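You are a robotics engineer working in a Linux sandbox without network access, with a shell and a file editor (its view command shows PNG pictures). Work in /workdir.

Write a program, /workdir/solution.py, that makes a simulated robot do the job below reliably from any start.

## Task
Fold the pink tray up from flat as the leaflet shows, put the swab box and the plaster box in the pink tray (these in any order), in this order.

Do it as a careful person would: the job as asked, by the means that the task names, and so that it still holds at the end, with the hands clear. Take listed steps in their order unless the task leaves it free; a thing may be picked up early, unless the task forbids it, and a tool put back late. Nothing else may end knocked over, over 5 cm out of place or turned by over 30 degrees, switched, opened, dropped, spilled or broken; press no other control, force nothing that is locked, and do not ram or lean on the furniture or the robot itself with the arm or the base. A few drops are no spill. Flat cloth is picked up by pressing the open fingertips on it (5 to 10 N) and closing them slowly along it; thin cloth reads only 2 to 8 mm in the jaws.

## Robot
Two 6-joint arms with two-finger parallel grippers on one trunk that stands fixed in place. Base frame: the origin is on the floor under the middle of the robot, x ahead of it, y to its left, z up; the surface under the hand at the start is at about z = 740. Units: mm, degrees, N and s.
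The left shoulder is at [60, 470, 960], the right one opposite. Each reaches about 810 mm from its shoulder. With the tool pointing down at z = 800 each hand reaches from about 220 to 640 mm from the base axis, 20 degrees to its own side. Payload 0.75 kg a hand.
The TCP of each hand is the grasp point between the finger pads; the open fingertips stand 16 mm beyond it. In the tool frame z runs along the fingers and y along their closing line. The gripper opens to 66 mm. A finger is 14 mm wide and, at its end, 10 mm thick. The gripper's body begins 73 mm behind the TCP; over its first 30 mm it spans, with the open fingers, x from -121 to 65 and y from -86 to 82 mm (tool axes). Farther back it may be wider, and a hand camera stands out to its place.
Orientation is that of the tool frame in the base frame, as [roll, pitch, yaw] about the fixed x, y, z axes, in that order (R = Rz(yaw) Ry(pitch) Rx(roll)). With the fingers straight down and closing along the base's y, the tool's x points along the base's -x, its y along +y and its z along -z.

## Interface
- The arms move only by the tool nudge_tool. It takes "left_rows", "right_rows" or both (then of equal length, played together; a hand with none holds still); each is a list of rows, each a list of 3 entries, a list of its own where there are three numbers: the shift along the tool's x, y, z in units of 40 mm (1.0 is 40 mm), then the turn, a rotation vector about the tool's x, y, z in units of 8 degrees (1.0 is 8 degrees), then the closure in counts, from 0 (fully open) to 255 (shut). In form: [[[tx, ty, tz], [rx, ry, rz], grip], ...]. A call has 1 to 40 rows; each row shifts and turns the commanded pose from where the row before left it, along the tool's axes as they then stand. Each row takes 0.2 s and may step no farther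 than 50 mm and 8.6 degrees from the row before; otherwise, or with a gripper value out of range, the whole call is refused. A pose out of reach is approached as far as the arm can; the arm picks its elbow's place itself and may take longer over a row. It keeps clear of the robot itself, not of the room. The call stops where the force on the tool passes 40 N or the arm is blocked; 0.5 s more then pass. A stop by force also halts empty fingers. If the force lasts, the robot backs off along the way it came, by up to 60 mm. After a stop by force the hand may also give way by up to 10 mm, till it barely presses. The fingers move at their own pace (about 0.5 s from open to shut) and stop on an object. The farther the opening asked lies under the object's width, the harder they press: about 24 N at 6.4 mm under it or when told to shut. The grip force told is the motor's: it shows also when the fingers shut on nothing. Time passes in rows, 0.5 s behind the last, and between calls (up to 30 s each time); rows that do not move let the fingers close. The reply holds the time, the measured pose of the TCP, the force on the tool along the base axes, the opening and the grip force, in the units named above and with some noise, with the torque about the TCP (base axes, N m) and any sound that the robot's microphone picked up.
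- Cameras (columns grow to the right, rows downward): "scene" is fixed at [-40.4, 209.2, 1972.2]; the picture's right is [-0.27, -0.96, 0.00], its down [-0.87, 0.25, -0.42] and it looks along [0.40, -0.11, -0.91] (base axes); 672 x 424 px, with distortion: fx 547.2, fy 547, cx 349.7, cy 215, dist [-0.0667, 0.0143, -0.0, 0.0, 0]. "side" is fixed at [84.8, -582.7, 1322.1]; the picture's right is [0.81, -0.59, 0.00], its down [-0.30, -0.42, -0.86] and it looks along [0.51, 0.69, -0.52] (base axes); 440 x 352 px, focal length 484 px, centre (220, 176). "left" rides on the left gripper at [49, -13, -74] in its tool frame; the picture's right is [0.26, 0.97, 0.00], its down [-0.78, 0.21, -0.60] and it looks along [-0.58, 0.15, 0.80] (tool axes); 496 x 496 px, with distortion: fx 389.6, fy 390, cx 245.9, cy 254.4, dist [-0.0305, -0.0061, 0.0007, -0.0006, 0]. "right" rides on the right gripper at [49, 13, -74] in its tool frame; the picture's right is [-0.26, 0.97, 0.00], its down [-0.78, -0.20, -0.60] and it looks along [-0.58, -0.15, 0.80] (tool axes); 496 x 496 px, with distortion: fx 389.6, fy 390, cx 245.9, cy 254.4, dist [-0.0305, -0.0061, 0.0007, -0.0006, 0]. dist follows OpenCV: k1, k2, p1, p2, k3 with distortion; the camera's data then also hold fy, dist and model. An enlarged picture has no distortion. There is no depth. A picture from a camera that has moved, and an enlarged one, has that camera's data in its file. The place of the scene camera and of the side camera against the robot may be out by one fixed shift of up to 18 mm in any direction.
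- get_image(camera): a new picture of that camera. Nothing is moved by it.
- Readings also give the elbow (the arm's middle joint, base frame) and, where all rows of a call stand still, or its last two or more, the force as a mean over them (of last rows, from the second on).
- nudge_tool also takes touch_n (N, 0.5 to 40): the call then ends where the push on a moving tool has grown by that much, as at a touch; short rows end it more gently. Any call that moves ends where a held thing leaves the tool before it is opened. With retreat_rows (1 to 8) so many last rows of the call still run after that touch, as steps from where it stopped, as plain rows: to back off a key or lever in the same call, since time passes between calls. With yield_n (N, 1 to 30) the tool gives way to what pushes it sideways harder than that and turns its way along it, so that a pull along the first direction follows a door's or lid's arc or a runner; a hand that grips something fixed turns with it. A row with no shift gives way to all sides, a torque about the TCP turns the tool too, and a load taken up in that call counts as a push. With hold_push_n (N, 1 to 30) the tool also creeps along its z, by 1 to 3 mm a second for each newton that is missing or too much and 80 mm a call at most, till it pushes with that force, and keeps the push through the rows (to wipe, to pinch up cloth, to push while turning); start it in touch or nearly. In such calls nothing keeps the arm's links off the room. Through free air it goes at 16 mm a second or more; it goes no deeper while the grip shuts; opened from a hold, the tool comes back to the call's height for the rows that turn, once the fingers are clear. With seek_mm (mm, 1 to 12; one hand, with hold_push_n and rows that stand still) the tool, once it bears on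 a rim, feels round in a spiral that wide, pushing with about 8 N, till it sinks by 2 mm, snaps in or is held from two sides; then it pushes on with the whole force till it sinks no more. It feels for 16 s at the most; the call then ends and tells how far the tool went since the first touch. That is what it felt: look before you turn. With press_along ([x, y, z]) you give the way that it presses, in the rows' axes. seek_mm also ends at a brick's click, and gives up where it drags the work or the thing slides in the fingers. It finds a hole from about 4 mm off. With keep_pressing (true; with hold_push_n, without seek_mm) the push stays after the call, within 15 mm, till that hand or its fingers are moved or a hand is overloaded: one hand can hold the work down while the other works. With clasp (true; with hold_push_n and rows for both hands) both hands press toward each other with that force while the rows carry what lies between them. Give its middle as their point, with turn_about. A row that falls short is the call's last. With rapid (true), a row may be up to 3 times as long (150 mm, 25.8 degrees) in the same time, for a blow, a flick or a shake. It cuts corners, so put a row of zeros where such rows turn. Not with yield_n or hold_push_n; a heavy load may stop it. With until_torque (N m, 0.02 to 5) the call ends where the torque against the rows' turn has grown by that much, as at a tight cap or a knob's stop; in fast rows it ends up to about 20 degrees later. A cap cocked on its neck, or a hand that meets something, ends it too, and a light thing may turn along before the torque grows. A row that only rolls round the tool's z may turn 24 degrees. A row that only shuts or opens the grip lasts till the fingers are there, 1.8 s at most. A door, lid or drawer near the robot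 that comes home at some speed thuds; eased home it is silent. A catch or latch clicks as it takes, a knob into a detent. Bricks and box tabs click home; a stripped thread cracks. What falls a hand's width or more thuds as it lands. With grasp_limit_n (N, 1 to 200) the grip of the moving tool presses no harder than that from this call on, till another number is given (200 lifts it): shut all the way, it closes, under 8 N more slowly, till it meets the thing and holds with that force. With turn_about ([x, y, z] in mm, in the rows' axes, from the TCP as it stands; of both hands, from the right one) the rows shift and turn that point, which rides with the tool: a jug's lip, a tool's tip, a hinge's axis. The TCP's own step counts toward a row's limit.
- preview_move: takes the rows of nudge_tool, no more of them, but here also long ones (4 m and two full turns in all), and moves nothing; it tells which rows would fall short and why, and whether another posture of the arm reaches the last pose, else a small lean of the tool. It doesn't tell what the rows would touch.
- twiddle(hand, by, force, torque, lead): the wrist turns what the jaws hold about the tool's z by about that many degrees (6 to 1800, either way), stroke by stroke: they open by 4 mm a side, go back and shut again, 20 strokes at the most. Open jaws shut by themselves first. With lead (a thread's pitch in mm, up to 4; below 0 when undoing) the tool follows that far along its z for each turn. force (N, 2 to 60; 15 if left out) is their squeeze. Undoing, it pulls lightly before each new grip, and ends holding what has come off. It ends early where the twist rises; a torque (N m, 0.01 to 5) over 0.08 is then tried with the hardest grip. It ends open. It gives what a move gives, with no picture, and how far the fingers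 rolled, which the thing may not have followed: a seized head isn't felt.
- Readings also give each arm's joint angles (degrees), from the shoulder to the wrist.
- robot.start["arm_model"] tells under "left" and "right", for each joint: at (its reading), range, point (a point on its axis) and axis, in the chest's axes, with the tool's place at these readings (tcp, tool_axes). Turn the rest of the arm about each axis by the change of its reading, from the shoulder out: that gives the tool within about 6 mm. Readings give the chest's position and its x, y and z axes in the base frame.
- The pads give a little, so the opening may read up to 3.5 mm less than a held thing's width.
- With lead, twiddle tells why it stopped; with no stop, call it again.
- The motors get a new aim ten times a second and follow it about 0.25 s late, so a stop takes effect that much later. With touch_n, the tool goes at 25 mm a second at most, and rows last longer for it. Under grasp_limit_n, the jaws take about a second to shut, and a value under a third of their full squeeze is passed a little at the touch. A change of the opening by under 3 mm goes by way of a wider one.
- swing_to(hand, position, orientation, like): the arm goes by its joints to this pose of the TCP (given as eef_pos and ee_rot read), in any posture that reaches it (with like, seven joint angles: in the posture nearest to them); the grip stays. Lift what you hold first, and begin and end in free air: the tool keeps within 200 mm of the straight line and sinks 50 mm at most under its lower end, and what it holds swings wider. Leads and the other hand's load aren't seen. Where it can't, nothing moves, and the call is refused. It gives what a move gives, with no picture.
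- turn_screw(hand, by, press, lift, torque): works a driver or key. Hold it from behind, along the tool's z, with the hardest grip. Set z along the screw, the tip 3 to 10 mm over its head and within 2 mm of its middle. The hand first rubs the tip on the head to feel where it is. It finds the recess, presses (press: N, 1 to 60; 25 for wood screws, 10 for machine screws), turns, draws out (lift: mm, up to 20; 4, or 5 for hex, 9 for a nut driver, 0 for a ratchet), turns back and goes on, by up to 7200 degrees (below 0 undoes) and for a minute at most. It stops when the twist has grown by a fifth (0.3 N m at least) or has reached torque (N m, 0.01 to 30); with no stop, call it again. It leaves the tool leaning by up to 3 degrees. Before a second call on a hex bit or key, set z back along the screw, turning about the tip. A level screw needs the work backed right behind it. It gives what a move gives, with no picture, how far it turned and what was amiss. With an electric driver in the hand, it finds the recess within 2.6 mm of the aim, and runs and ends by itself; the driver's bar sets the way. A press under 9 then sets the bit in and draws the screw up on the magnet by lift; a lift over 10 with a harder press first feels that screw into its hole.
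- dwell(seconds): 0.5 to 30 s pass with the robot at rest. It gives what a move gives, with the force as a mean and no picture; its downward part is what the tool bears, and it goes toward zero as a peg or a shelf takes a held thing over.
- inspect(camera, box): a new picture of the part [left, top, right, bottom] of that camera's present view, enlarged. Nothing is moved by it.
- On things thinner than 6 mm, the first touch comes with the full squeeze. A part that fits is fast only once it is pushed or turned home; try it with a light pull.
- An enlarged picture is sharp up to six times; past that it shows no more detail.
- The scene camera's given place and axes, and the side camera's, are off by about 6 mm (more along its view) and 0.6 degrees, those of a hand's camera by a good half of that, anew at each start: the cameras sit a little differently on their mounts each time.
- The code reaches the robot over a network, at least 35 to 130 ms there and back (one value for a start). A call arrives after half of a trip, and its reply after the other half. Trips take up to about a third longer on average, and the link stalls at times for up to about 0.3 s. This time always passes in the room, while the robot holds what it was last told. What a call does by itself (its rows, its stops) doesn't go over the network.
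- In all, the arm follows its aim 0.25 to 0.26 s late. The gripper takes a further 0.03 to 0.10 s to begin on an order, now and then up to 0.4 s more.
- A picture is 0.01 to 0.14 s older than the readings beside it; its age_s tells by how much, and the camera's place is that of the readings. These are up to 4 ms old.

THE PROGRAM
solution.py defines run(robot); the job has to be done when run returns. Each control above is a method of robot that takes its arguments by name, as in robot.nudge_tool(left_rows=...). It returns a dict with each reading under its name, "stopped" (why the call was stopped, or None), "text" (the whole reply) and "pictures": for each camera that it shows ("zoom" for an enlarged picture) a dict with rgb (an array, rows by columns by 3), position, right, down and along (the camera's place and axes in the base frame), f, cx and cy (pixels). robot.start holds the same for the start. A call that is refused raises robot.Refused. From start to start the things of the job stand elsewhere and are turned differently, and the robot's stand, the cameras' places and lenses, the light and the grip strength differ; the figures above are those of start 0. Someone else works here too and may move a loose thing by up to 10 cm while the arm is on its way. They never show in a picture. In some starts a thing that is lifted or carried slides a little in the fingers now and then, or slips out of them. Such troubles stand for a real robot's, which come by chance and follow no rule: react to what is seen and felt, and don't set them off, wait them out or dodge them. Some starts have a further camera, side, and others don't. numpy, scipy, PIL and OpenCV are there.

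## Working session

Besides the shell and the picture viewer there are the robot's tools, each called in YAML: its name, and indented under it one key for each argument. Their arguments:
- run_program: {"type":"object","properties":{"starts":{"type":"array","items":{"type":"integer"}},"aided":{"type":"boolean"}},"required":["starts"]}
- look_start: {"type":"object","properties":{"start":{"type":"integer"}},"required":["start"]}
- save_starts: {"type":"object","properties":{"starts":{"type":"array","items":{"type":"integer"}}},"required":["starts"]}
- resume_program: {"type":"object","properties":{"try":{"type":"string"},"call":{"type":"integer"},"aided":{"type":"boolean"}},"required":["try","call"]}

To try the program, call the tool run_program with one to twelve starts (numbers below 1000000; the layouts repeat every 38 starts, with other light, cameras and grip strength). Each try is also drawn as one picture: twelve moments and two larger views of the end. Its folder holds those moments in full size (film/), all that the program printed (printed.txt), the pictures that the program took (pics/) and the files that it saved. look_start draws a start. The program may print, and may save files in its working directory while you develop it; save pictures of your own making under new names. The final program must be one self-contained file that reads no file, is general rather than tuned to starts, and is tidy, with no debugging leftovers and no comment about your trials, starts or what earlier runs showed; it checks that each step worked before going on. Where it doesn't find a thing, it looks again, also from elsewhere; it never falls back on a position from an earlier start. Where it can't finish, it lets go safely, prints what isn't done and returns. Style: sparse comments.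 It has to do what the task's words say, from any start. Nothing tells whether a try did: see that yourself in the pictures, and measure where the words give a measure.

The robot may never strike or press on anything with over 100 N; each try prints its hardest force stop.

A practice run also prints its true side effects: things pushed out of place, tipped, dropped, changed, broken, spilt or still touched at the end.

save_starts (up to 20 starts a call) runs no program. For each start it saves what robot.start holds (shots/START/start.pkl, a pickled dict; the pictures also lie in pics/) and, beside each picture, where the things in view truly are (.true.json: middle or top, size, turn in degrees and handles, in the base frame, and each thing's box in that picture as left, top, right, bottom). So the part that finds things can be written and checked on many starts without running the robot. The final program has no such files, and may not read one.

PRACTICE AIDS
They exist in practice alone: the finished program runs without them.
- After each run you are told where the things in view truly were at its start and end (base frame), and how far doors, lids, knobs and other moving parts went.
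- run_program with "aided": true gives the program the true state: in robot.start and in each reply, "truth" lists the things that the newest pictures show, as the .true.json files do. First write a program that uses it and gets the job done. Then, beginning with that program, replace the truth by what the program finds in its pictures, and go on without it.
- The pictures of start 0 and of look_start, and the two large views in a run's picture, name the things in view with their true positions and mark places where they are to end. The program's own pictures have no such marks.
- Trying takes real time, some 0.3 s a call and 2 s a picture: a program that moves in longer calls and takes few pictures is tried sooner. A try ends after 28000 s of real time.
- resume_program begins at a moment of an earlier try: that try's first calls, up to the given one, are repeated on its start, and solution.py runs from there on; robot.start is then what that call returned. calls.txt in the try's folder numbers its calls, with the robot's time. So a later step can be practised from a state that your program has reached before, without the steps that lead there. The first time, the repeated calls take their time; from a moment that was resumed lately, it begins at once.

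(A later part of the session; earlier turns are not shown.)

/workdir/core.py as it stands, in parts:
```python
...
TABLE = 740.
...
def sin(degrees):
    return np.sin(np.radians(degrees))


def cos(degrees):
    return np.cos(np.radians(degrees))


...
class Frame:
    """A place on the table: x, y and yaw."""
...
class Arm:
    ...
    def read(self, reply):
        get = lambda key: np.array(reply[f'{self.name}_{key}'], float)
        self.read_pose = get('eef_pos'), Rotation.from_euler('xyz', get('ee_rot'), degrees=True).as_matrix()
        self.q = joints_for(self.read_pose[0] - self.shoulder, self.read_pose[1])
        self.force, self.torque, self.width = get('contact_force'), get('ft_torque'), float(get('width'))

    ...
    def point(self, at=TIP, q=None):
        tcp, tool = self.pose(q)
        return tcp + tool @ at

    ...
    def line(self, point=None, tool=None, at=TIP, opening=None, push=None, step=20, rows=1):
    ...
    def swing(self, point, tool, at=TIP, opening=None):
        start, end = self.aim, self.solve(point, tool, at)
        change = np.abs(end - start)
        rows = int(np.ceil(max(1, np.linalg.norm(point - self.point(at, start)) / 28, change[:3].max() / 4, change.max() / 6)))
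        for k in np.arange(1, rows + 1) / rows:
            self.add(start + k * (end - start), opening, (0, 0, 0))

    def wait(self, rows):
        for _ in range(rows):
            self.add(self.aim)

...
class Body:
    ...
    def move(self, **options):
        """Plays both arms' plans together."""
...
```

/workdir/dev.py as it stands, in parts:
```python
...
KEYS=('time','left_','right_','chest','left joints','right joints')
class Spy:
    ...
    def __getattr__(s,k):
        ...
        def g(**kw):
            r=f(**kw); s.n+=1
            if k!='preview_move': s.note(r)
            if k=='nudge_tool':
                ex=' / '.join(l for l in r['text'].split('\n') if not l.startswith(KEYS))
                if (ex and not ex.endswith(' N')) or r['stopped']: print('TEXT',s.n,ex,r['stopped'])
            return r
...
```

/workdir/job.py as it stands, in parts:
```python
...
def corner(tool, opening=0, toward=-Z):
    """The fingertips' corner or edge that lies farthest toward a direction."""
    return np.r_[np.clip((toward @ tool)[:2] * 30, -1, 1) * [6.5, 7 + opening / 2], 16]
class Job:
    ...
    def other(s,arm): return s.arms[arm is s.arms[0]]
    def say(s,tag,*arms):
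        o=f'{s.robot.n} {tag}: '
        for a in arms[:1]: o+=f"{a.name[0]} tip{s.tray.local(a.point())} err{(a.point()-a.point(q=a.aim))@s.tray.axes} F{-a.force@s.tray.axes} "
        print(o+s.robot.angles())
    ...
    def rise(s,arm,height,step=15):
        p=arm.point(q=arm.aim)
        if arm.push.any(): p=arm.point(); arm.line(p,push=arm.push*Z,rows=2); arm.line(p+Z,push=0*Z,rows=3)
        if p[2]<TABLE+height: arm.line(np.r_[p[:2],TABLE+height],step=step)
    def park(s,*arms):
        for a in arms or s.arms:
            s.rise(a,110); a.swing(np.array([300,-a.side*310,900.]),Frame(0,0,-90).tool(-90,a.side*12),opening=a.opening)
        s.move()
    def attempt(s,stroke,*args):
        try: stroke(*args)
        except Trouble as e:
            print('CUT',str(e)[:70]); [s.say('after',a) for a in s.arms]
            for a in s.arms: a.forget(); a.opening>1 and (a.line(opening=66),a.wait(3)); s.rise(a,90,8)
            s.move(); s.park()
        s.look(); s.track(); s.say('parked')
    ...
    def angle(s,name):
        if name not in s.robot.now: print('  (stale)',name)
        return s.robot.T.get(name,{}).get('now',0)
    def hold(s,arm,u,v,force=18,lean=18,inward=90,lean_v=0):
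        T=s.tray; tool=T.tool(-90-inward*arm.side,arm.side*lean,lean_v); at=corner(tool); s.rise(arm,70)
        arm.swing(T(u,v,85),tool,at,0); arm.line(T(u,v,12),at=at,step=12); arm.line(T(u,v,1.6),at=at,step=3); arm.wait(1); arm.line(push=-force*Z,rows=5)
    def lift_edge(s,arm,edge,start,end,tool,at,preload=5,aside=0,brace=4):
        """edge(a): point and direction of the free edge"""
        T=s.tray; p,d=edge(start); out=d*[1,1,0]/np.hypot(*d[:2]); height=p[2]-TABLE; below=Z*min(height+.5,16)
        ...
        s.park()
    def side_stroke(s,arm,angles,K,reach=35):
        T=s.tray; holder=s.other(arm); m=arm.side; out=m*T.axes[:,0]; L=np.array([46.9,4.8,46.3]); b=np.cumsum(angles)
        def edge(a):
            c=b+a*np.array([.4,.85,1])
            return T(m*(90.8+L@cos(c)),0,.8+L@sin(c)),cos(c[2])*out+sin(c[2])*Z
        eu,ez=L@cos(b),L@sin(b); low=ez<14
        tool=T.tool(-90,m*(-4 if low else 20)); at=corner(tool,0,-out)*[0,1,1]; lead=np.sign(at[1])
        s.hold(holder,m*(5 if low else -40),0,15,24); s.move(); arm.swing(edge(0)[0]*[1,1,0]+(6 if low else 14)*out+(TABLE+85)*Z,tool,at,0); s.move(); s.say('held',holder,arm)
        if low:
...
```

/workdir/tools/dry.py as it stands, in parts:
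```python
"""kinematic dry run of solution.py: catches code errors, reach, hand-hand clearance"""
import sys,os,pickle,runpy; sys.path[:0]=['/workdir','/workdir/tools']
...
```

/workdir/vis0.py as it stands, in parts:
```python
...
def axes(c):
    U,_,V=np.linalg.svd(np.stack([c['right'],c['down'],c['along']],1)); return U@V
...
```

```bash
cd /workdir
python - <<'E'
s=open('job.py').read()
s=s.replace("arm.wait(1); arm.line(push=-force*Z,rows=5)\n","arm.wait(1); arm.line(push=-force*Z,rows=5)\n        away=(T.origin-arm.shoulder)*[1,1,0]; s.tray=Frame(*T.pose+2.7*away/np.linalg.norm(away)); return s.tray\n")
a=s.index("    def side_stroke(")
s=s[:a]+'''    def flap_lift(s,arm,angles):
        m=arm.side; T=s.hold(s.other(arm),m*5,0,15,24); out=m*T.axes[:,0]; L=np.array([46.9,4.8,46.3]); b=np.cumsum(angles)
        def edge(a):
            c=b+np.array([np.interp(a,[0,30,75],[0,17,27]),np.interp(a,[0,30,75],[0,24,66]),a])
            return T(m*(92.3+L@cos(c)),0,.8+L@sin(c)),cos(c[2])*out+sin(c[2])*Z
        tool=T.tool(-90,-m*4); at=corner(tool,0,-out)*[0,1,1]
        s.move(); arm.swing(edge(0)[0]*[1,1,0]+6*out+(TABLE+85)*Z,tool,at,0); s.move(); s.say('held',s.other(arm),arm)
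        s.lift_edge(arm,edge,0,75-b[2],tool,at,4)
        arm.line(edge(58-b[2])[0]+14*out,at=at,push=0*Z,step=5); s.rise(arm,85); s.move(); s.say('free',arm); s.park()
    def flap_roll(s,arm,angles,fold=84,reach=32):
        m=arm.side; T=s.hold(s.other(arm),-m*40,0,15,24); out=m*T.axes[:,0]; L=np.array([46.9,4.8,46.3]); b=np.cumsum(angles); eu,ez=L@cos(b),L@sin(b)
        tool=T.tool(-90,m*20); lead=np.sign(corner(tool,0,-out)[1]); at=np.array([0,lead*8.5,16]); e=lambda a:np.array([cos(a),sin(a)])
        radius=np.hypot(eu,ez); first=np.degrees(np.arctan2(ez,eu)); below=max(ez-12,10)
        s.move(); arm.swing(T(m*(104.8+eu),0,85),tool,at,0); s.move(); s.say('held',s.other(arm),arm)
        arm.line(T(m*(104.8+eu),0,below),at=at,step=7); arm.line(T(m*(86.8+eu),0,below),at=at,step=4); s.move(); s.say('under',arm)
        for f in np.linspace(0,1,12)[1:]:
            a=first+4+f*(58-first); r=radius+f*(min(radius,83)-radius); lean=20-f*22; w=66*np.clip(f*1.5-.5,0,1); over=12-f
            arm.line(T(m*(90.8+r*cos(a)-over*sin(lean)),0,r*sin(a)-over*cos(lean)),T.tool(-90,m*lean),np.array([0,lead*(w/2+8.5),16]),w)
        s.move(); s.say('raised',arm)
        def stance(outer,top,inner,reach,gap):
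            way=outer+top+inner; lean=np.interp(way,[90,130],[-2,min(10,90-outer)]); apex=[90.8,.8]+46.9*e(outer); past=way>180-lean
            p=apex+4.8*e(outer+top)+(reach-8.5*past)*e(way)+.8*e(way-90)
            w=np.clip((apex-p)@e(-lean)+.8+gap,6,66)
            arm.line(T(m*p[0],0,p[1]),T.tool(-90,m*lean),np.array([0,lead*(w/2+8.5*(not past)),16]),w)
        def go(tag):
            try: s.move()
            except Trouble as e:
                if 'left the tool' not in str(e): raise
            s.say(f'{tag} w{arm.width}',arm)
        t=fold-10; r=reach
        K=np.array([(33,50,11,r,60),(45,t,10,r,60),(66,t,10,r,60),(87,t,10,r,40),(88,86,14,r,20),(89,90,28,r,8),(89,96,39,r+2,2),(89,100,48,r+9,1),(89,100,56,49,0)],float)
        for k in range(1,len(K)):
            for f in(.25,.5,.75,1): stance(*(K[k-1]+f*(K[k]-K[k-1])))
            go(f'roll {K[k][:3].round()}')
        arm.line(T(m*88.4,0,9),T.tool(-90),opening=5,rows=6); arm.line(opening=0); arm.wait(3); go('pinch')
        if arm.width>7.5: arm.line(T(m*88.4,0,11),push=8*Z,rows=4); arm.wait(2); go('pull')
        arm.line(arm.point(),push=0*Z,rows=2); arm.wait(1); go('rest')
        arm.line(arm.point()-2*Z,push=-10*Z,rows=4); go('down')
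        arm.line(opening=4); arm.wait(3); go('light')
        arm.line(arm.point(),push=0*Z,rows=3); arm.line(opening=10); arm.wait(2); go('open'); arm.line(arm.point(q=arm.aim)-8*out+8*Z,opening=66,rows=3); arm.wait(2); go('wide'); s.rise(arm,85); s.move(); s.say('free',arm); s.park()
'''
open('job.py','w').write(s)
s=open('dev.py').read()
s=s.replace("""if not l.startswith(KEYS))
                if (ex and not ex.endswith(' N')) or r['stopped']""","""if not l.startswith(KEYS+('stops so far',)))
                if ex or r['stopped']""")
open('dev.py','w').write(s)
s=open('solution.py').read()
a=s.index("        END=[")
s=s[:a]+'''        for arm,h in (R,84),(L,84):
            A=np.zeros(3)
            for i in range(3):
                done=A@[98,51,46]/57.3>14
                J.attempt(J.flap_roll,arm,A,h) if done else J.attempt(J.flap_lift,arm,A)
                A=np.array([angle(arm.name+n) for n in(' outer wall',' wall top',' inner wall')]) if not dev.DRY else np.array([5,22,1.])
                if done: break
    except Trouble as e: print('TROUBLE',e)
'''
open('solution.py','w').write(s)
E
python tools/dry.py 5
```

```text
call 107: hands 24 plate 143
call 108: hands 24 plate 121
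call 125: hands 24 plate 143
call 126: hands 24 plate 120
call 154: hands 23 plate 164
call 155: hands 20 plate 164
call 163: hands 21 plate 164
call 164: hands 20 plate 164
call 185: hands 22 plate 169
call 186: hands 19 plate 169
call 194: hands 21 plate 169
call 195: hands 20 plate 169
dry run ended;
```

run_program:
  starts: [16,28]
  aided: true

```text
start 16: the program ran to its end; ended at 575 s after 195 calls; force stops 2, the hardest at 45 N; side effects: none; picture: runs/049_start16/film.png
truly, at the start (base frame, mm): pink tray middle [396.0, -9.0, 741.0], turned -80.0 degrees; swab box middle [585.0, 146.0, 758.0], turned 137.0 degrees; pink tray inside top [400.0, -8.0, 742.0], turned -80.0 degrees; plaster box middle [600.0, -189.0, 758.0], turned -21.0 degrees; pink tray right inner wall middle [425.0, -172.0, 741.0], turned to 0.0 degrees (shut 90.0, open 0.0); pink tray right front ear middle [334.0, -137.0, 741.0], turned to 0.0 degrees (shut 90.0, open 0.0); pink tray right wall top middle [421.0, -147.0, 741.0], turned to 0.0 degrees (shut 90.0, open 0.0); pink tray right outer wall middle [416.0, -122.0, 741.0], turned to 0.0 degrees (shut 90.0, open 0.0); pink tray right back ear middle [498.0, -108.0, 741.0], turned to 0.0 degrees (shut 90.0, open 0.0); pink tray front wall middle [313.0, -24.0, 741.0], turned to 0.0 degrees (shut 90.0, open 0.0); pink tray back wall middle [480.0, 6.0, 741.0], turned to -0.0 degrees (shut 90.0, open 0.0); black travel pack middle [477.0, -470.0, 776.0], turned 94.0 degrees; pink tray left front ear middle [295.0, 90.0, 741.0], turned to 0.0 degrees (shut 90.0, open 0.0); pink tray left outer wall middle [376.0, 104.0, 741.0], turned to 0.0 degrees (shut 90.0, open 0.0); figure rail middle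 [442.0, 470.0, 759.0], turned -88.0 degrees; white travel pack middle [582.0, -470.0, 776.0], turned -87.0 degrees
truly, at the end (base frame, mm): pink tray middle [396.0, -16.0, 741.0], turned -87.0 degrees; swab box middle [585.0, 146.0, 758.0], turned 137.0 degrees; pink tray inside top [400.0, -16.0, 742.0], turned -87.0 degrees; plaster box middle [600.0, -189.0, 758.0], turned -21.0 degrees; figure two tile middle [337.0, 302.0, 776.0], turned -90.0 degrees; figure seven tile middle [337.0, 369.0, 776.0], turned -90.0 degrees; figure zero tile middle [337.0, 437.0, 776.0], turned -90.0 degrees; pink tray right inner wall middle [402.0, -138.0, 801.0], turned to 13.6 degrees (shut 90.0, open 0.0); sale burst middle [530.0, 275.0, 812.0], turned -90.0 degrees; pink tray right wall top middle [402.0, -141.0, 776.0], turned to 40.6 degrees (shut 90.0, open 0.0); pink tray left inner wall middle [390.0, 97.0, 805.0], turned to 11.8 degrees (shut 90.0, open 0.0); pink tray right front ear middle [361.0, -107.0, 768.0], turned to 87.4 degrees (shut 90.0, open 0.0); pink tray left wall top middle [390.0, 103.0, 781.0], turned to 41.2 degrees (shut 90.0, open 0.0); pink tray right outer wall middle [401.0, -124.0, 757.0], turned to 44.0 degrees (shut 90.0, open 0.0); figure rail middle [442.0, 470.0, 759.0], turned -88.0 degrees; black travel pack middle [477.0, -470.0, 776.0], turned 94.0 degrees
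truly, parts that move: pink tray right inner wall turns from 90 (shut) to 0 (open) degrees: 0 at the start, 0 to 34.7 on the way, 13.6 at the end; pink tray right front ear turns from 90 (shut) to 0 (open) degrees: 0 at the start, -24.2 to 163.8 on the way, 87.4 at the end; pink tray right wall top turns from 90 (shut) to 0 (open) degrees: 0 at the start, 0 to 77.6 on the way, 40.6 at the end; pink tray right outer wall turns from 90 (shut) to 0 (open) degrees: 0 at the start, -0.1 to 93.5 on the way, 44 at the end; pink tray right back ear turns from 90 (shut) to 0 (open) degrees: 0 at the start, -7.4 to 161.8 on the way, 84.4 at the end; pink tray front wall turns from 90 (shut) to 0 (open) degrees: 0 at the start, 0 to 149.6 on the way, 78 at the end; pink tray back wall turns from 90 (shut) to 0 (open) degrees: -0 at the start, -0 to 142.1 on the way, 74.7 at the end; pink tray left front ear turns from 90 (shut) to 0 (open) degrees: 0 at the start, -24.2 to 166.5 on the way, 87.7 at the end

start 28: the program ran to its end; ended at 365 s after 146 calls; force stops 0; side effects: none; picture: runs/049_start28/film.png
truly, at the start (base frame, mm): pink tray middle [417.0, -59.0, 741.0], turned -58.0 degrees; swab box middle [613.0, 89.0, 758.0], turned -171.0 degrees; pink tray inside top [420.0, -57.0, 742.0], turned -58.0 degrees; plaster box middle [599.0, -103.0, 759.0], turned 59.0 degrees; pink tray right front ear middle [406.0, -200.0, 741.0], turned to 0.0 degrees (shut 90.0, open 0.0); pink tray front wall middle [345.0, -103.0, 741.0], turned to -0.0 degrees (shut 90.0, open 0.0); pink tray right outer wall middle [477.0, -156.0, 741.0], turned to 0.0 degrees (shut 90.0, open 0.0); pink tray right wall top middle [490.0, -178.0, 741.0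], turned to 0.0 degrees (shut 90.0, open 0.0); pink tray right inner wall middle [504.0, -200.0, 741.0], turned to 0.0 degrees (shut 90.0, open 0.0); pink tray right back ear middle [548.0, -113.0, 741.0], turned to -0.0 degrees (shut 90.0, open 0.0); pink tray left front ear middle [286.0, -4.0, 741.0], turned to -0.0 degrees (shut 90.0, open 0.0); pink tray back wall middle [489.0, -15.0, 741.0], turned to -0.0 degrees (shut 90.0, open 0.0); pink tray left outer wall middle [357.0, 39.0, 741.0], turned to 0.0 degrees (shut 90.0, open 0.0); figure zero tile middle [336.0, 437.0, 776.0], turned -90.0 degrees; figure rail middle [442.0, 470.0, 759.0], turned -88.0 degrees; pink tray left wall top middle [343.0, 61.0, 741.0], turned to 0.0 degrees (shut 90.0, open 0.0)
truly, at the end (base frame, mm): pink tray middle [391.0, -31.0, 741.0], turned -87.0 degrees; swab box middle [613.0, 89.0, 758.0], turned -171.0 degrees; pink tray inside top [395.0, -31.0, 742.0], turned -87.0 degrees; plaster box middle [551.0, -136.0, 758.0], turned 71.0 degrees; figure two tile middle [336.0, 303.0, 776.0], turned -90.0 degrees; figure seven tile middle [336.0, 370.0, 776.0], turned -90.0 degrees; figure zero tile middle [336.0, 437.0, 776.0], turned -90.0 degrees; pink tray right front ear middle [325.0, -149.0, 761.0], turned to -11.4 degrees (shut 90.0, open 0.0); pink tray right inner wall middle [398.0, -197.0, 741.0], turned to 0.0 degrees (shut 90.0, open 0.0); sale burst middle [529.0, 275.0, 812.0], turned -90.0 degrees; pink tray right wall top middle [397.0, -171.0, 741.0], turned to 0.1 degrees (shut 90.0, open 0.0); pink tray left inner wall middle [384.0, 134.0, 742.0], turned to 0.1 degrees (shut 90.0, open 0.0); pink tray right outer wall middle [396.0, -145.0, 741.0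], turned to 0.0 degrees (shut 90.0, open 0.0); figure rail middle [442.0, 470.0, 759.0], turned -88.0 degrees; black travel pack middle [477.0, -470.0, 776.0], turned 94.0 degrees; pink tray left front ear middle [315.0, 80.0, 761.0], turned to -11.4 degrees (shut 90.0, open 0.0)
truly, parts that move: pink tray right front ear turns from 90 (shut) to 0 (open) degrees: 0 at the start, -23.4 to 0.1 on the way, -11.4 at the end; pink tray front wall turns from 90 (shut) to 0 (open) degrees: -0 at the start, -0 to 149.3 on the way, 76.6 at the end; pink tray right outer wall turns from 90 (shut) to 0 (open) degrees: 0 at the start, 0 to 0.3 on the way, 0 at the end; pink tray right wall top turns from 90 (shut) to 0 (open) degrees: 0 at the start, 0 to 0.2 on the way, 0.1 at the end; pink tray right inner wall turns from 90 (shut) to 0 (open) degrees: 0 at the start, 0 to 0.1 on the way, 0 at the end; pink tray right back ear turns from 90 (shut) to 0 (open) degrees: -0 at the start, -0 to -0 on the way, 0 at the end; pink tray left front ear turns from 90 (shut) to 0 (open) degrees: -0 at the start, -23.4 to -0 on the way, -11.4 at the end; pink tray back wall turns from 90 (shut) to 0 (open) degrees: -0 at the start, -0 to 0.1 on the way, 0 at the end
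```

```bash
cd /workdir; cat > tools/side.sh <<'E'
#!/bin/bash
for d in $(ls -d /workdir/runs/* | tail -${1:-1}); do echo $d; grep -e CUT -e TROUBLE $d/log.txt | cut -c1-100; sed -n '/SIDES/,$p' $d/log.txt | grep -v -e holder -e held -e stale -e straight -e parked -e ' down: ' -e preload -e 'lifting 6' -e 'lifting 5' -e wide -e ' rest ' -e SIDES | sed -E 's/z0 t0 //; s/  */ /g; s/\[ /[/g; s/\. / /g; s/[LR][BF]E=[-0-9]* ?//g; s/\[3[0-9][0-9] [-0-9]* [-0-9.]*\] //; /: l /s/RIW.*//; s/ err\[[^]]*\]//; s/[LR]IW=/i/; s/[LR]OW=/o/; s/[LR]WT=/t/; s/ tip//' | cut -c1-${2:-150}; done
E
chmod +x tools/side.sh; tools/side.sh 2
```

```text
/workdir/runs/049_start16
CUT a move was cut short (stopped in row 3 (right hand): the force on the 
CUT a move was cut short (stopped in row 4 (left hand): the force on the t
142 free: r[45.6 88.9 70.5] F[-0 1 2.3] | BW=75 FW=72 
144 free: r[44.5 -92.5 75.3] F[-0.4 0 2.1] | BW=75 FW=78 
151 lifting 24: r[192.3 1.9 30.6] F[-4.5 -1.8 2.5] | BW=74 FW=78 i9 o9 t9
153 lift 75: r[156.7 1.5 70.7] F[-5 2.6 -0.8] | BW=74 FW=78 i14 o26 t37
154 free: r[184.1 0.6 83.1] F[-1 0.3 1.9] | BW=74 FW=78 o7 t15
159 under: r[189.2 0.6 8.8] F[-2.6 3.2 -2.4] | BW=74 FW=78 o7 t15
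160 raised: r[175.2 0.3 61.2] F[-3.3 2.8 -0.3] | BW=74 FW=78 i11 o29 t54
161 roll [45 74 10.] w66.1: r[144.4 0.4 54.8] F[0.6 -0 -2 ] | BW=74 FW=78 i11 o45 t77
162 roll [66 74 10.] w66.1: r[121.1 0.1 55 ] F[-3.9 3.8 -1.5] | BW=74 FW=78 i9 o68 t78
163 roll [87 74 10.] w66.2: r[99.7 -0.2 52.9] F[-3.6 3.3 -2.8] | BW=77 FW=80 i9 o91 t74
164 roll [88 86 14.] w48.5: r[88.1 0.4 49.8] F[-6.1 5.3 -8.3] | BW=81 FW=82 i13 o94 t74
165 roll [89 90 28.] w33.6: r[80.9 0.3 49 ] F[-8.8 9.9 -17.2] | BW=83 FW=83 i16 o93 t74
166 roll [89 96 39.] w26.0: r[76.6 1.4 48.3] F[-12.3 11.2 -23.7] | BW=83 FW=83 i20 o93 t72
167 roll [89 100 48.] w27.1: r[75.1 4.5 47 ] F[-14.7 14.9 -31.4] | BW=84 FW=83 i31 o93 t65
TEXT 168 stopped in row 3 (right hand): the force on the tool passed its limit at 40 N (the readings are from after the stop); the commanded pose is n
CUT a move was cut short (stopped in row 3 (right hand): the force on the 
168 after: l[-37.5 2 6.4] F[2.1 0.9 -3.1] | BW=83 FW=82 
168 after: r[74.1 6.1 47.8] F[0.1 -1.5 -5.8] | BW=83 FW=82 i35 o93 t61
176 lifting 24: l[-192.2 -1.1 28.6] F[3.5 -1.7 2.5] | BW=75 FW=78 i7 o9 t8 
178 lift 75: l[-156.9 -1.5 68.2] F[4.2 4 -1.1] | BW=75 FW=78 i14 o23 t38 
179 free: l[-185.1 -2.6 83.3] F[0.3 0.4 3 ] | BW=75 FW=78 o6 t15 
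184 under: l[-189.2 0 6.8] F[2.7 3.6 -1 ] | BW=75 FW=78 o6 t15 
185 raised: l[-175.2 -1 61.6] F[2.8 2.4 -0.7] | BW=75 FW=78 i10 o30 t53 
186 roll [45 74 10.] w65.7: l[-142.9 -0.3 56 ] F[0.3 0.4 -2.4] | BW=75 FW=78 i12 o47 t75 
187 roll [66 74 10.] w65.9: l[-121.8 -0.3 54.6] F[3 1.5 -1.6] | BW=75 FW=78 i10 o66 t78 
188 roll [87 74 10.] w65.9: l[-99.6 -0.4 52.6] F[4.3 3.4 -2.6] | BW=78 FW=80 i10 o90 t74 
189 roll [88 86 14.] w48.9: l[-88.1 -0.5 49.6] F[7 5.1 -8.8] | BW=82 FW=82 i14 o93 t74 
190 roll [89 90 28.] w33.9: l[-80.8 -0.2 48.6] F[9.9 8.5 -18 ] | BW=83 FW=83 i16 o93 t75 
191 roll [89 96 39.] w26.6: l[-75.9 1.2 47.8] F[13.8 11.7 -25.3] | BW=84 FW=83 i21 o93 t72 
TEXT 192 stopped in row 4 (left hand): the force on the tool passed its limit at 45 N (the readings are from after the stop); the commanded pose is no
CUT a move was cut short (stopped in row 4 (left hand): the force on the t
192 after: l[-74.1 3.7 47.5] F[1.4 1 -4.2] | BW=85 FW=83 i29 o93 t67 
192 after: r[36.8 -1.3 5.8] F[-3.6 1.9 -8.4] | BW=85 FW=83 i29 o93 t67 RIW=16 ROW=44 RWT=48
/workdir/runs/049_start28
TROUBLE wall
```

```bash
cd /workdir; g(){ sed -E 's/z0 t0 //; s/  */ /g; s/\[ /[/g; s/\. / /g; s/\[3[0-9][0-9] [-0-9]* [-0-9.]*\] //; s/ err\[[^]]*\]//; s/ tip//'; }; grep 'roll.*: r' runs/049_start16/log.txt | g | sed 's/L[BF]E=[0-9]* //g'; grep 'roll.*: l' runs/048_start22/log.txt | g | sed 's/RBE.*//'| head -7;  grep 'roll.*: l' runs/048_start5/log.txt | g | sed 's/RBE.*//'| head -7; grep 'roll.*: l' runs/046_start0/log.txt | g | sed 's/RBE.*//'| head -7; grep 'roll.*: r' runs/048_start22/log.txt | g | sed 's/L[BF]E=[0-9]* //g' | head -8; echo; sed -n '/inl/,$p' runs/049_start28/log.txt | grep -v -e stale -e holder | sed -E 's/z0 t0 //; s/  */ /g; s/\[ /[/g; s/\. / /g; s/[LR]FE=[-0-9]* ?//g' | tail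 -32 | cut -c1-130
```

```text
161 roll [45 74 10.] w66.1: r[144.4 0.4 54.8] F[0.6 -0 -2 ] | BW=74 FW=78 RBE=80 RFE=87 RIW=11 ROW=45 RWT=77
162 roll [66 74 10.] w66.1: r[121.1 0.1 55 ] F[-3.9 3.8 -1.5] | BW=74 FW=78 RBE=82 RFE=87 RIW=9 ROW=68 RWT=78
163 roll [87 74 10.] w66.2: r[99.7 -0.2 52.9] F[-3.6 3.3 -2.8] | BW=77 FW=80 RBE=117 RFE=108 RIW=9 ROW=91 RWT=74
164 roll [88 86 14.] w48.5: r[88.1 0.4 49.8] F[-6.1 5.3 -8.3] | BW=81 FW=82 RBE=125 RFE=112 RIW=13 ROW=94 RWT=74
165 roll [89 90 28.] w33.6: r[80.9 0.3 49 ] F[-8.8 9.9 -17.2] | BW=83 FW=83 RBE=126 RFE=112 RIW=16 ROW=93 RWT=74
166 roll [89 96 39.] w26.0: r[76.6 1.4 48.3] F[-12.3 11.2 -23.7] | BW=83 FW=83 RBE=126 RFE=111 RIW=20 ROW=93 RWT=72
167 roll [89 100 48.] w27.1: r[75.1 4.5 47 ] F[-14.7 14.9 -31.4] | BW=84 FW=83 RBE=126 RFE=111 RIW=31 ROW=93 RWT=65
202 roll [55 60.] w65.7: l[-145 -0.1 67.6] F[-3.6 -2.1 -0.4] | BW=80 FW=81 LBE=85 LFE=87 LIW=12 LOW=56 LWT=51 
203 roll [68 72.] w65.8: l[-118.1 1.4 64.7] F[3 1.6 -1.6] | BW=80 FW=82 LBE=87 LFE=87 LIW=11 LOW=78 LWT=48 
204 roll [75 88.] w65.8: l[-104.8 1.4 54.3] F[2.7 1.9 -2.2] | BW=81 FW=82 LBE=88 LFE=89 LIW=13 LOW=85 LWT=63 
205 roll [78 103.] w52.1: l[-94.2 1.4 47 ] F[3.3 2.1 -3.5] | BW=82 FW=83 LBE=98 LFE=89 LIW=14 LOW=87 LWT=77 
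206 roll [78 118.] w39.0: l[-84.5 1.5 43.7] F[1.5 3.2 -6.8] | BW=85 FW=84 LBE=104 LFE=93 LIW=19 LOW=91 LWT=80 
207 roll [80 133.] w27.1: l[-82.6 0.1 34 ] F[1.2 1.9 -3.5] | BW=85 FW=85 LBE=90 LFE=90 LIW=33 LOW=88 LWT=96 
208 roll [82 146.] w21.5: l[-83.5 -2 29.5] F[1.6 3.2 -3.7] | BW=86 FW=86 LBE=90 LFE=90 LIW=45 LOW=89 LWT=100 
198 roll [55 60.] w65.8: l[-142.9 0.4 70.1] F[-2 -2.1 0.5] | BW=80 FW=82 LBE=84 LFE=90 LIW=10 LOW=57 LWT=52 
199 roll [68 72.] w65.9: l[-120.9 1.9 65 ] F[4.6 2.2 -1.6] | BW=80 FW=82 LBE=86 LFE=90 LIW=10 LOW=72 LWT=56 
200 roll [75 88.] w65.9: l[-105.7 1.2 53.2] F[4.6 1.7 -1.6] | BW=81 FW=83 LBE=88 LFE=90 LIW=11 LOW=80 LWT=72 
201 roll [78 103.] w53.1: l[-95.2 1.2 46.9] F[4.2 2.1 -3.2] | BW=82 FW=84 LBE=96 LFE=90 LIW=13 LOW=82 LWT=82 
202 roll [78 118.] w38.6: l[-86.2 1.2 43.8] F[2.6 1.7 -6.8] | BW=85 FW=85 LBE=100 LFE=94 LIW=16 LOW=85 LWT=86 
203 roll [80 133.] w27.5: l[-81.5 1.1 37.7] F[2.3 1 -6 ] | BW=90 FW=86 LBE=97 LFE=91 LIW=34 LOW=86 LWT=86 
204 roll [82 146.] w21.0: l[-85.4 -1.1 28.7] F[2.7 2.3 -3.4] | BW=87 FW=86 LBE=89 LFE=89 LIW=52 LOW=89 LWT=100 
153 roll [36 82.] w65.8: l[-150.1 -0.2 59.8] F[-3.6 -2.7 0.3] | BW=75 FW=77 LBE=85 LFE=85 LIW=12 LOW=38 LWT=74 
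154 roll [42 108.] w65.8: l[-130 0.9 48.4] F[4.5 3.8 -1.7] | BW=75 FW=77 LBE=87 LFE=85 LIW=11 LOW=48 LWT=95 
155 roll [56 104.] w65.8: l[-119 1 48.] F[4.8 2 -1.4] | BW=76 FW=78 LBE=104 LFE=100 LIW=9 LOW=60 LWT=95 
156 roll [70 104.] w65.8: l[-106.1 1.1 45.3] F[6.2 2.6 -2.3] | BW=81 FW=82 LBE=124 LFE=120 LIW=8 LOW=75 LWT=94 
157 roll [78 118.] w40.9: l[-86.7 1.1 43.3] F[6.8 3.9 -8.4] | BW=92 FW=91 LBE=142 LFE=140 LIW=9 LOW=84 LWT=94 
158 roll [80 133.] w33.1: l[-77.6 2.8 43.3] F[7.7 5 -15 ] | BW=92 FW=91 LBE=143 LFE=135 LIW=7 LOW=86 LWT=93 
159 roll [82 146.] w32.7: l[-77.4 2.8 43.5] F[10.6 7.5 -18.8] | BW=92 FW=91 LBE=143 LFE=135 LIW=8 LOW=87 LWT=93 
162 roll [55 60.] w65.4: r[143.6 0.8 69.8] F[2.6 -2.2 0.6] | BW=75 FW=78 RBE=81 RFE=88 RIW=9 ROW=60 RWT=52
163 roll [68 72.] w65.9: r[119.7 1.3 64.2] F[-3.7 3 -1.6] | BW=74 FW=78 RBE=85 RFE=88 RIW=9 ROW=77 RWT=55
164 roll [75 88.] w66.0: r[103.7 1.3 55 ] F[-3.2 3.1 -4.5] | BW=74 FW=78 RBE=100 RFE=94 RIW=15 ROW=89 RWT=57
165 roll [78 103.] w52.5: r[93 1.1 49.7] F[-4.1 2.7 -6 ] | BW=77 FW=79 RBE=108 RFE=99 RIW=25 ROW=92 RWT=56
166 roll [78 118.] w38.5: r[84.4 1.3 47.3] F[-7.3 5.9 -11.1] | BW=78 FW=79 RBE=111 RFE=108 RIW=39 ROW=94 RWT=50
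167 roll [80 133.] w26.8: r[78.3 1.8 46.9] F[-8.7 7.7 -17.1] | BW=79 FW=79 RBE=110 RFE=108 RIW=49 ROW=94 RWT=45
168 roll [82 146.] w24.4: r[79.4 2 45.8] F[-5.3 5.7 -17.3] | BW=79 FW=79 RBE=106 RFE=104 RIW=78 ROW=93 RWT=24
170 roll [87 158.] w17.4: r[85.1 0.1 25.9] F[-5 2.9 -6.3] | BW=81 FW=81 RBE=89 RFE=89 RIW=109 ROW=89 RWT=46

109 down: r tip[6.3 119.9 5 ] err[-1.5 1.2 2.5] F[-2.9 -0.3 -9.4] [390 -33 -86.1] | FW=77 
110 preload: r tip[5.1 117.3 5.1] err[-2.7 3.5 2.5] F[1.2 -14 0.1] [390 -33 -86.1] | FW=77 
111 lifting 24: r tip[-1.2 95.3 10.5] err[-9 -14.4 -11.2] F[3.4 -4.5 2.2] [389 -33 -86.5] | FW=77 
112 lifting 66: r tip[6.3 84.1 36.8] err[-1.5 -1.7 -8.9] F[4.7 -6 0.8] [390 -33 -86.5] | FW=77 
113 lift 88: r tip[7.6 68.9 44.3] err[-0.2 0.6 -5.5] F[3.2 -4.7 1.7] [390 -33 -86.5] | FW=77 
114 free: r tip[9.4 117.2 68.9] err[1.6 -0.2 -6 ] F[0.5 0.8 1.7] [390 -32 -86.5] | FW=77 
116 parked: [389 -30 -86.6] | 
118 held: l tip[-11.5 6.4 6.3] err[2 1.4 0.5] F[-7.4 -2.8 -18.7] [391 -34 -86.4] | FW=77 
119 down: r tip[6.7 120.4 5.1] err[-1.1 1.7 2.5] F[-2.2 -1.5 -10.6] [391 -34 -86.4] | FW=77 
120 preload: r tip[5.1 116.5 5 ] err[-2.7 2.8 2.4] F[1.5 -14.3 0.6] [391 -33 -86.4] | FW=77 
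121 lifting 24: r tip[-2.1 92.5 7.7] err[-9.9 -17.1 -14.1] F[4.4 -6.3 2.7] [391 -33 -86.5] | FW=77 
122 lifting 66: r tip[6.9 83.2 37.4] err[-1 -2.6 -8.3] F[3.5 -5.3 2.1] [391 -33 -86.6] | FW=77 
123 lift 88: r tip[7.6 69.3 45.4] err[-0.3 1.1 -4.3] F[3.5 -6.3 2 ] [391 -33 -86.6] | FW=77 
124 free: r tip[10.4 116.9 70.6] err[2.6 -0.4 -4.4] F[-0.3 0.7 2.3] [391 -33 -86.6] | FW=77 
126 parked: [391 -32 -86.6] | 
128 held: l tip[-12.5 4.4 6.3] err[0.9 -0.5 0.5] F[-4.5 -0.9 -18.9] [392 -34 -86.6] | FW=77 
129 down: r tip[6.6 120.2 5.3] err[-1.2 1.4 2.7] F[-4.7 4.2 -8.7] [392 -34 -86.6] | FW=77 
130 preload: r tip[5.2 115.9 5.2] err[-2.6 2.2 2.6] F[1.7 -15.6 -1.3] [392 -34 -86.6] | FW=77 
131 lifting 24: r tip[-3.2 88.8 6.6] err[-11 -20.8 -15.1] F[3.9 -5.9 2.1] [392 -34 -86.8] | FW=77 
132 lifting 66: r tip[7.1 81 34.6] err[-0.7 -4.8 -11.1] F[4.1 -5.8 1.7] [392 -34 -86.7] | FW=77 
133 lift 88: r tip[8 68 43.9] err[0.2 -0.2 -5.9] F[3.2 -5.6 1.7] [392 -34 -86.8] | FW=77 
134 free: r tip[10.2 115.9 69.9] err[2.4 -1.4 -5.1] F[-0.3 0.4 2 ] [392 -34 -86.8] | FW=77 
136 parked: [392 -32 -86.8] | 
138 held: l tip[-13.3 5.8 6.5] err[0.1 0.8 0.7] F[-5.1 -2.6 -18.9] [393 -35 -86.6] | FW=77 
139 down: r tip[7.3 120.3 5.2] err[-0.5 1.6 2.6] F[-5.2 3.2 -12 ] [393 -35 -86.6] | FW=77 
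140 preload: r tip[5.6 115.7 5.2] err[-2.2 2 2.6] F[0.2 -15.1 -1.3] [393 -35 -86.6] | FW=77 
141 lifting 24: r tip[-4.1 88.6 10.2] err[-11.9 -21.1 -11.6] F[3.3 -4.6 1.4] [392 -35 -87.6] | FW=77 
142 lifting 66: r tip[6.1 79.8 34.5] err[-1.8 -5.9 -11.2] F[4.2 -4.2 1.8] [392 -35 -87.7] | FW=77 
143 lift 88: r tip[9 68.2 44 ] err[1.1 -0 -5.7] F[3.3 -5.4 2 ] [392 -35 -87.5] | FW=77 
144 free: r tip[9.6 117.6 70.6] err[1.8 0.3 -4.3] F[0.8 -0.7 1.7] [392 -35 -87.5] | FW=77 
146 parked: [391 -31 -87.6] | 
TROUBLE wall
```

```bash
cd /workdir
g(){ sed -E 's/z0 t0 //; s/  */ /g; s/\[ /[/g; s/\. / /g; s/[LR]FE=[-0-9]* ?//g; s/ tip//'; }; grep inl runs/049_start28/log.txt | cut -c1-200; for d in 046_start0 048_start5 048_start16 048_start22 049_start16 049_start28; do echo $d; grep -E '(down|preload|lifting 24): r tip\[ *-?[0-9]?[0-9]\.[0-9]? +1?[01289][0-9]\.' runs/$d/log.txt | head -6 | g; done
```

```text
left inl 1334 1694 rms 0.56 off [-0.7 -0.4  0.1  3.1 -1.8 -1.7] sag [0.0, 0.03, 0.1, 0.24, 0.08, 0.0] bp [-6.2 -2.6  0.3] mp [ 4.6 -0.4  1.5] touch [-0.1 -0.1]
right inl 1276 1662 rms 0.50 off [ 0.   0.1 -0.4  0.9 -0.5  5. ] sag [0.0, -0.02, -0.06, 0.15, 0.18, 0.0] bp [-4.4 -4.6 -1.3] mp [ 3.6  0.3 -2.7] touch [ 0.4 -0.3]
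046_start0
42 down: r[9.3 120.8 5.1] err[-0.9 0.7 2.5] F[-6.1 2.2 -13.8] [378 -34 -88.8] | FW=77 RWT=1
43 preload: r[8.1 118.2 5.7] err[-2 3.1 3.1] F[0.2 -8.3 -3.4] [378 -34 -88.8] | FW=77 RWT=1
44 lifting 24: r[8.6 113.3 18.9] err[-1.6 2.3 -2.9] F[6.7 -13.2 2.4] [378 -34 -89.2] | BW=17 FW=77 RWT=1
52 down: r[24.9 109.7 19.9] err[-1 1.9 1.1] F[1.2 -3.3 -3.7] [379 -35 -89.2] | BW=38 FW=77 
53 preload: r[25.7 108 20.9] err[-0.2 5.2 2.1] F[4.4 -10.4 -1 ] [378 -35 -89.6] | BW=39 FW=77 
048_start5
75 down: r[8.4 121.1 4.4] err[-1.7 1 1.8] F[-4.6 5.9 -6.5] [388 -47 -84.5] | FW=77 LWT=1 
76 preload: r[7.5 116.9 4.5] err[-2.6 1.8 1.8] F[0.9 -10.5 -2.4] [388 -47 -84.5] | FW=77 LWT=1 
83 down: r[8.4 120.3 4.5] err[-1.8 0.2 1.9] F[-2 -1.4 -11.1] [384 -48 -86.4] | FW=77 
84 preload: r[7.9 118.3 4.7] err[-2.3 3.2 2 ] F[2 -13.9 -1 ] [384 -47 -86.3] | FW=77 
85 lifting 24: r[8.5 112.3 21.8] err[-1.7 1.5 0 ] F[6.5 -15.1 1.1] [384 -47 -86.6] | BW=23 FW=77 
93 down: r[23.8 107.3 20.7] err[-2 0.8 0.5] F[0.4 -3 -1.7] [385 -49 -86.5] | BW=44 FW=77 
048_start16
86 down: r[9.1 121.1 2.9] err[-1.1 1 0.2] F[-3.2 -0.5 -11.4] [386 -16 -86.] | FW=77 
87 preload: r[8.7 118.8 3.2] err[-1.5 3.7 0.6] F[3.5 -12.4 -0.8] [386 -16 -86.] | FW=77 
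88 lifting 24: r[11 113.3 16.8] err[0.8 2.3 -5.1] F[5.2 -14.2 1.5] [384 -16 -87.1] | BW=17 FW=77 
96 down: r[24.5 109.3 17.9] err[-1.3 0.8 -0.2] F[1.5 -1.7 -2 ] [386 -16 -87.] | BW=40 FW=77 
97 preload: r[24.7 106.9 19.6] err[-1.1 3.4 1.5] F[6.3 -9.1 -2.5] [385 -16 -87.1] | BW=43 FW=77 
048_start22
87 down: r[8.9 120.5 4.3] err[-1.3 0.4 1.5] F[-7.1 6.3 -10.1] [393 -1 -87.6] | FW=77 
88 preload: r[9.1 119.2 4.3] err[-1.1 4.2 1.5] F[5.1 -14.8 -0.9] [392 -1 -87.6] | FW=77 
89 lifting 24: r[12.5 113.4 15 ] err[2.3 2.4 -7 ] F[4.8 -14.1 2.4] [389 -1 -89.6] | BW=14 FW=77 LOW=1 
97 down: r[25.1 109.4 18.8] err[-0.7 1.4 0.1] F[0.5 -3.3 -3.4] [390 0 -89.6] | BW=38 FW=77 
98 preload: r[25.7 107.5 19.9] err[-0.1 4.5 1.2] F[6.8 -10.8 -1.7] [390 0 -89.8] | BW=40 FW=77 
049_start16
86 down: r[6.4 119.1 4 ] err[-1.4 0.3 1.4] F[-2.8 0.5 -13 ] [389 -17 -86.1] | FW=77 
87 preload: r[6.2 117.1 4 ] err[-1.6 3.3 1.4] F[3.5 -13.1 -0.6] [389 -17 -86.2] | FW=77 
88 lifting 24: r[7.6 112.1 17.5] err[-0.2 2.5 -4.3] F[6.1 -15.1 2.1] [388 -17 -86.9] | BW=18 FW=77 
96 down: r[21.4 106.6 18.9] err[-2.1 0.3 -0.1] F[0.4 -0.6 -1.2] [390 -18 -86.8] | BW=42 FW=77 
97 preload: r[21.5 103.7 19.9] err[-2 2.4 0.9] F[5.9 -8.4 -1.6] [390 -18 -86.8] | BW=46 FW=77 
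049_start28
89 down: r[7.2 118.9 4.8] err[-0.6 0.1 2.2] F[-5.9 2.9 -14 ] [388 -31 -85.5] | FW=77 
90 preload: r[6.7 117 5 ] err[-1.1 3.2 2.4] F[-0.2 -9.7 -2.5] [388 -30 -85.5] | FW=77 
91 lifting 24: r[0.7 97 9.9] err[-7.1 -12.7 -11.9] F[3.6 -5.4 2.6] [387 -30 -85.7] | FW=77 
99 down: r[6.9 120.2 4.8] err[-0.9 1.4 2.2] F[-3.7 0.9 -11.4] [389 -32 -85.8] | FW=77 
100 preload: r[5.7 116.8 4.9] err[-2.1 3 2.3] F[1.3 -11.8 1.1] [389 -32 -85.8] | FW=77 
101 lifting 24: r[-0.4 95.9 10 ] err[-8.2 -13.8 -11.8] F[4.1 -6.4 1.8] [389 -32 -85.9] | FW=77 
```

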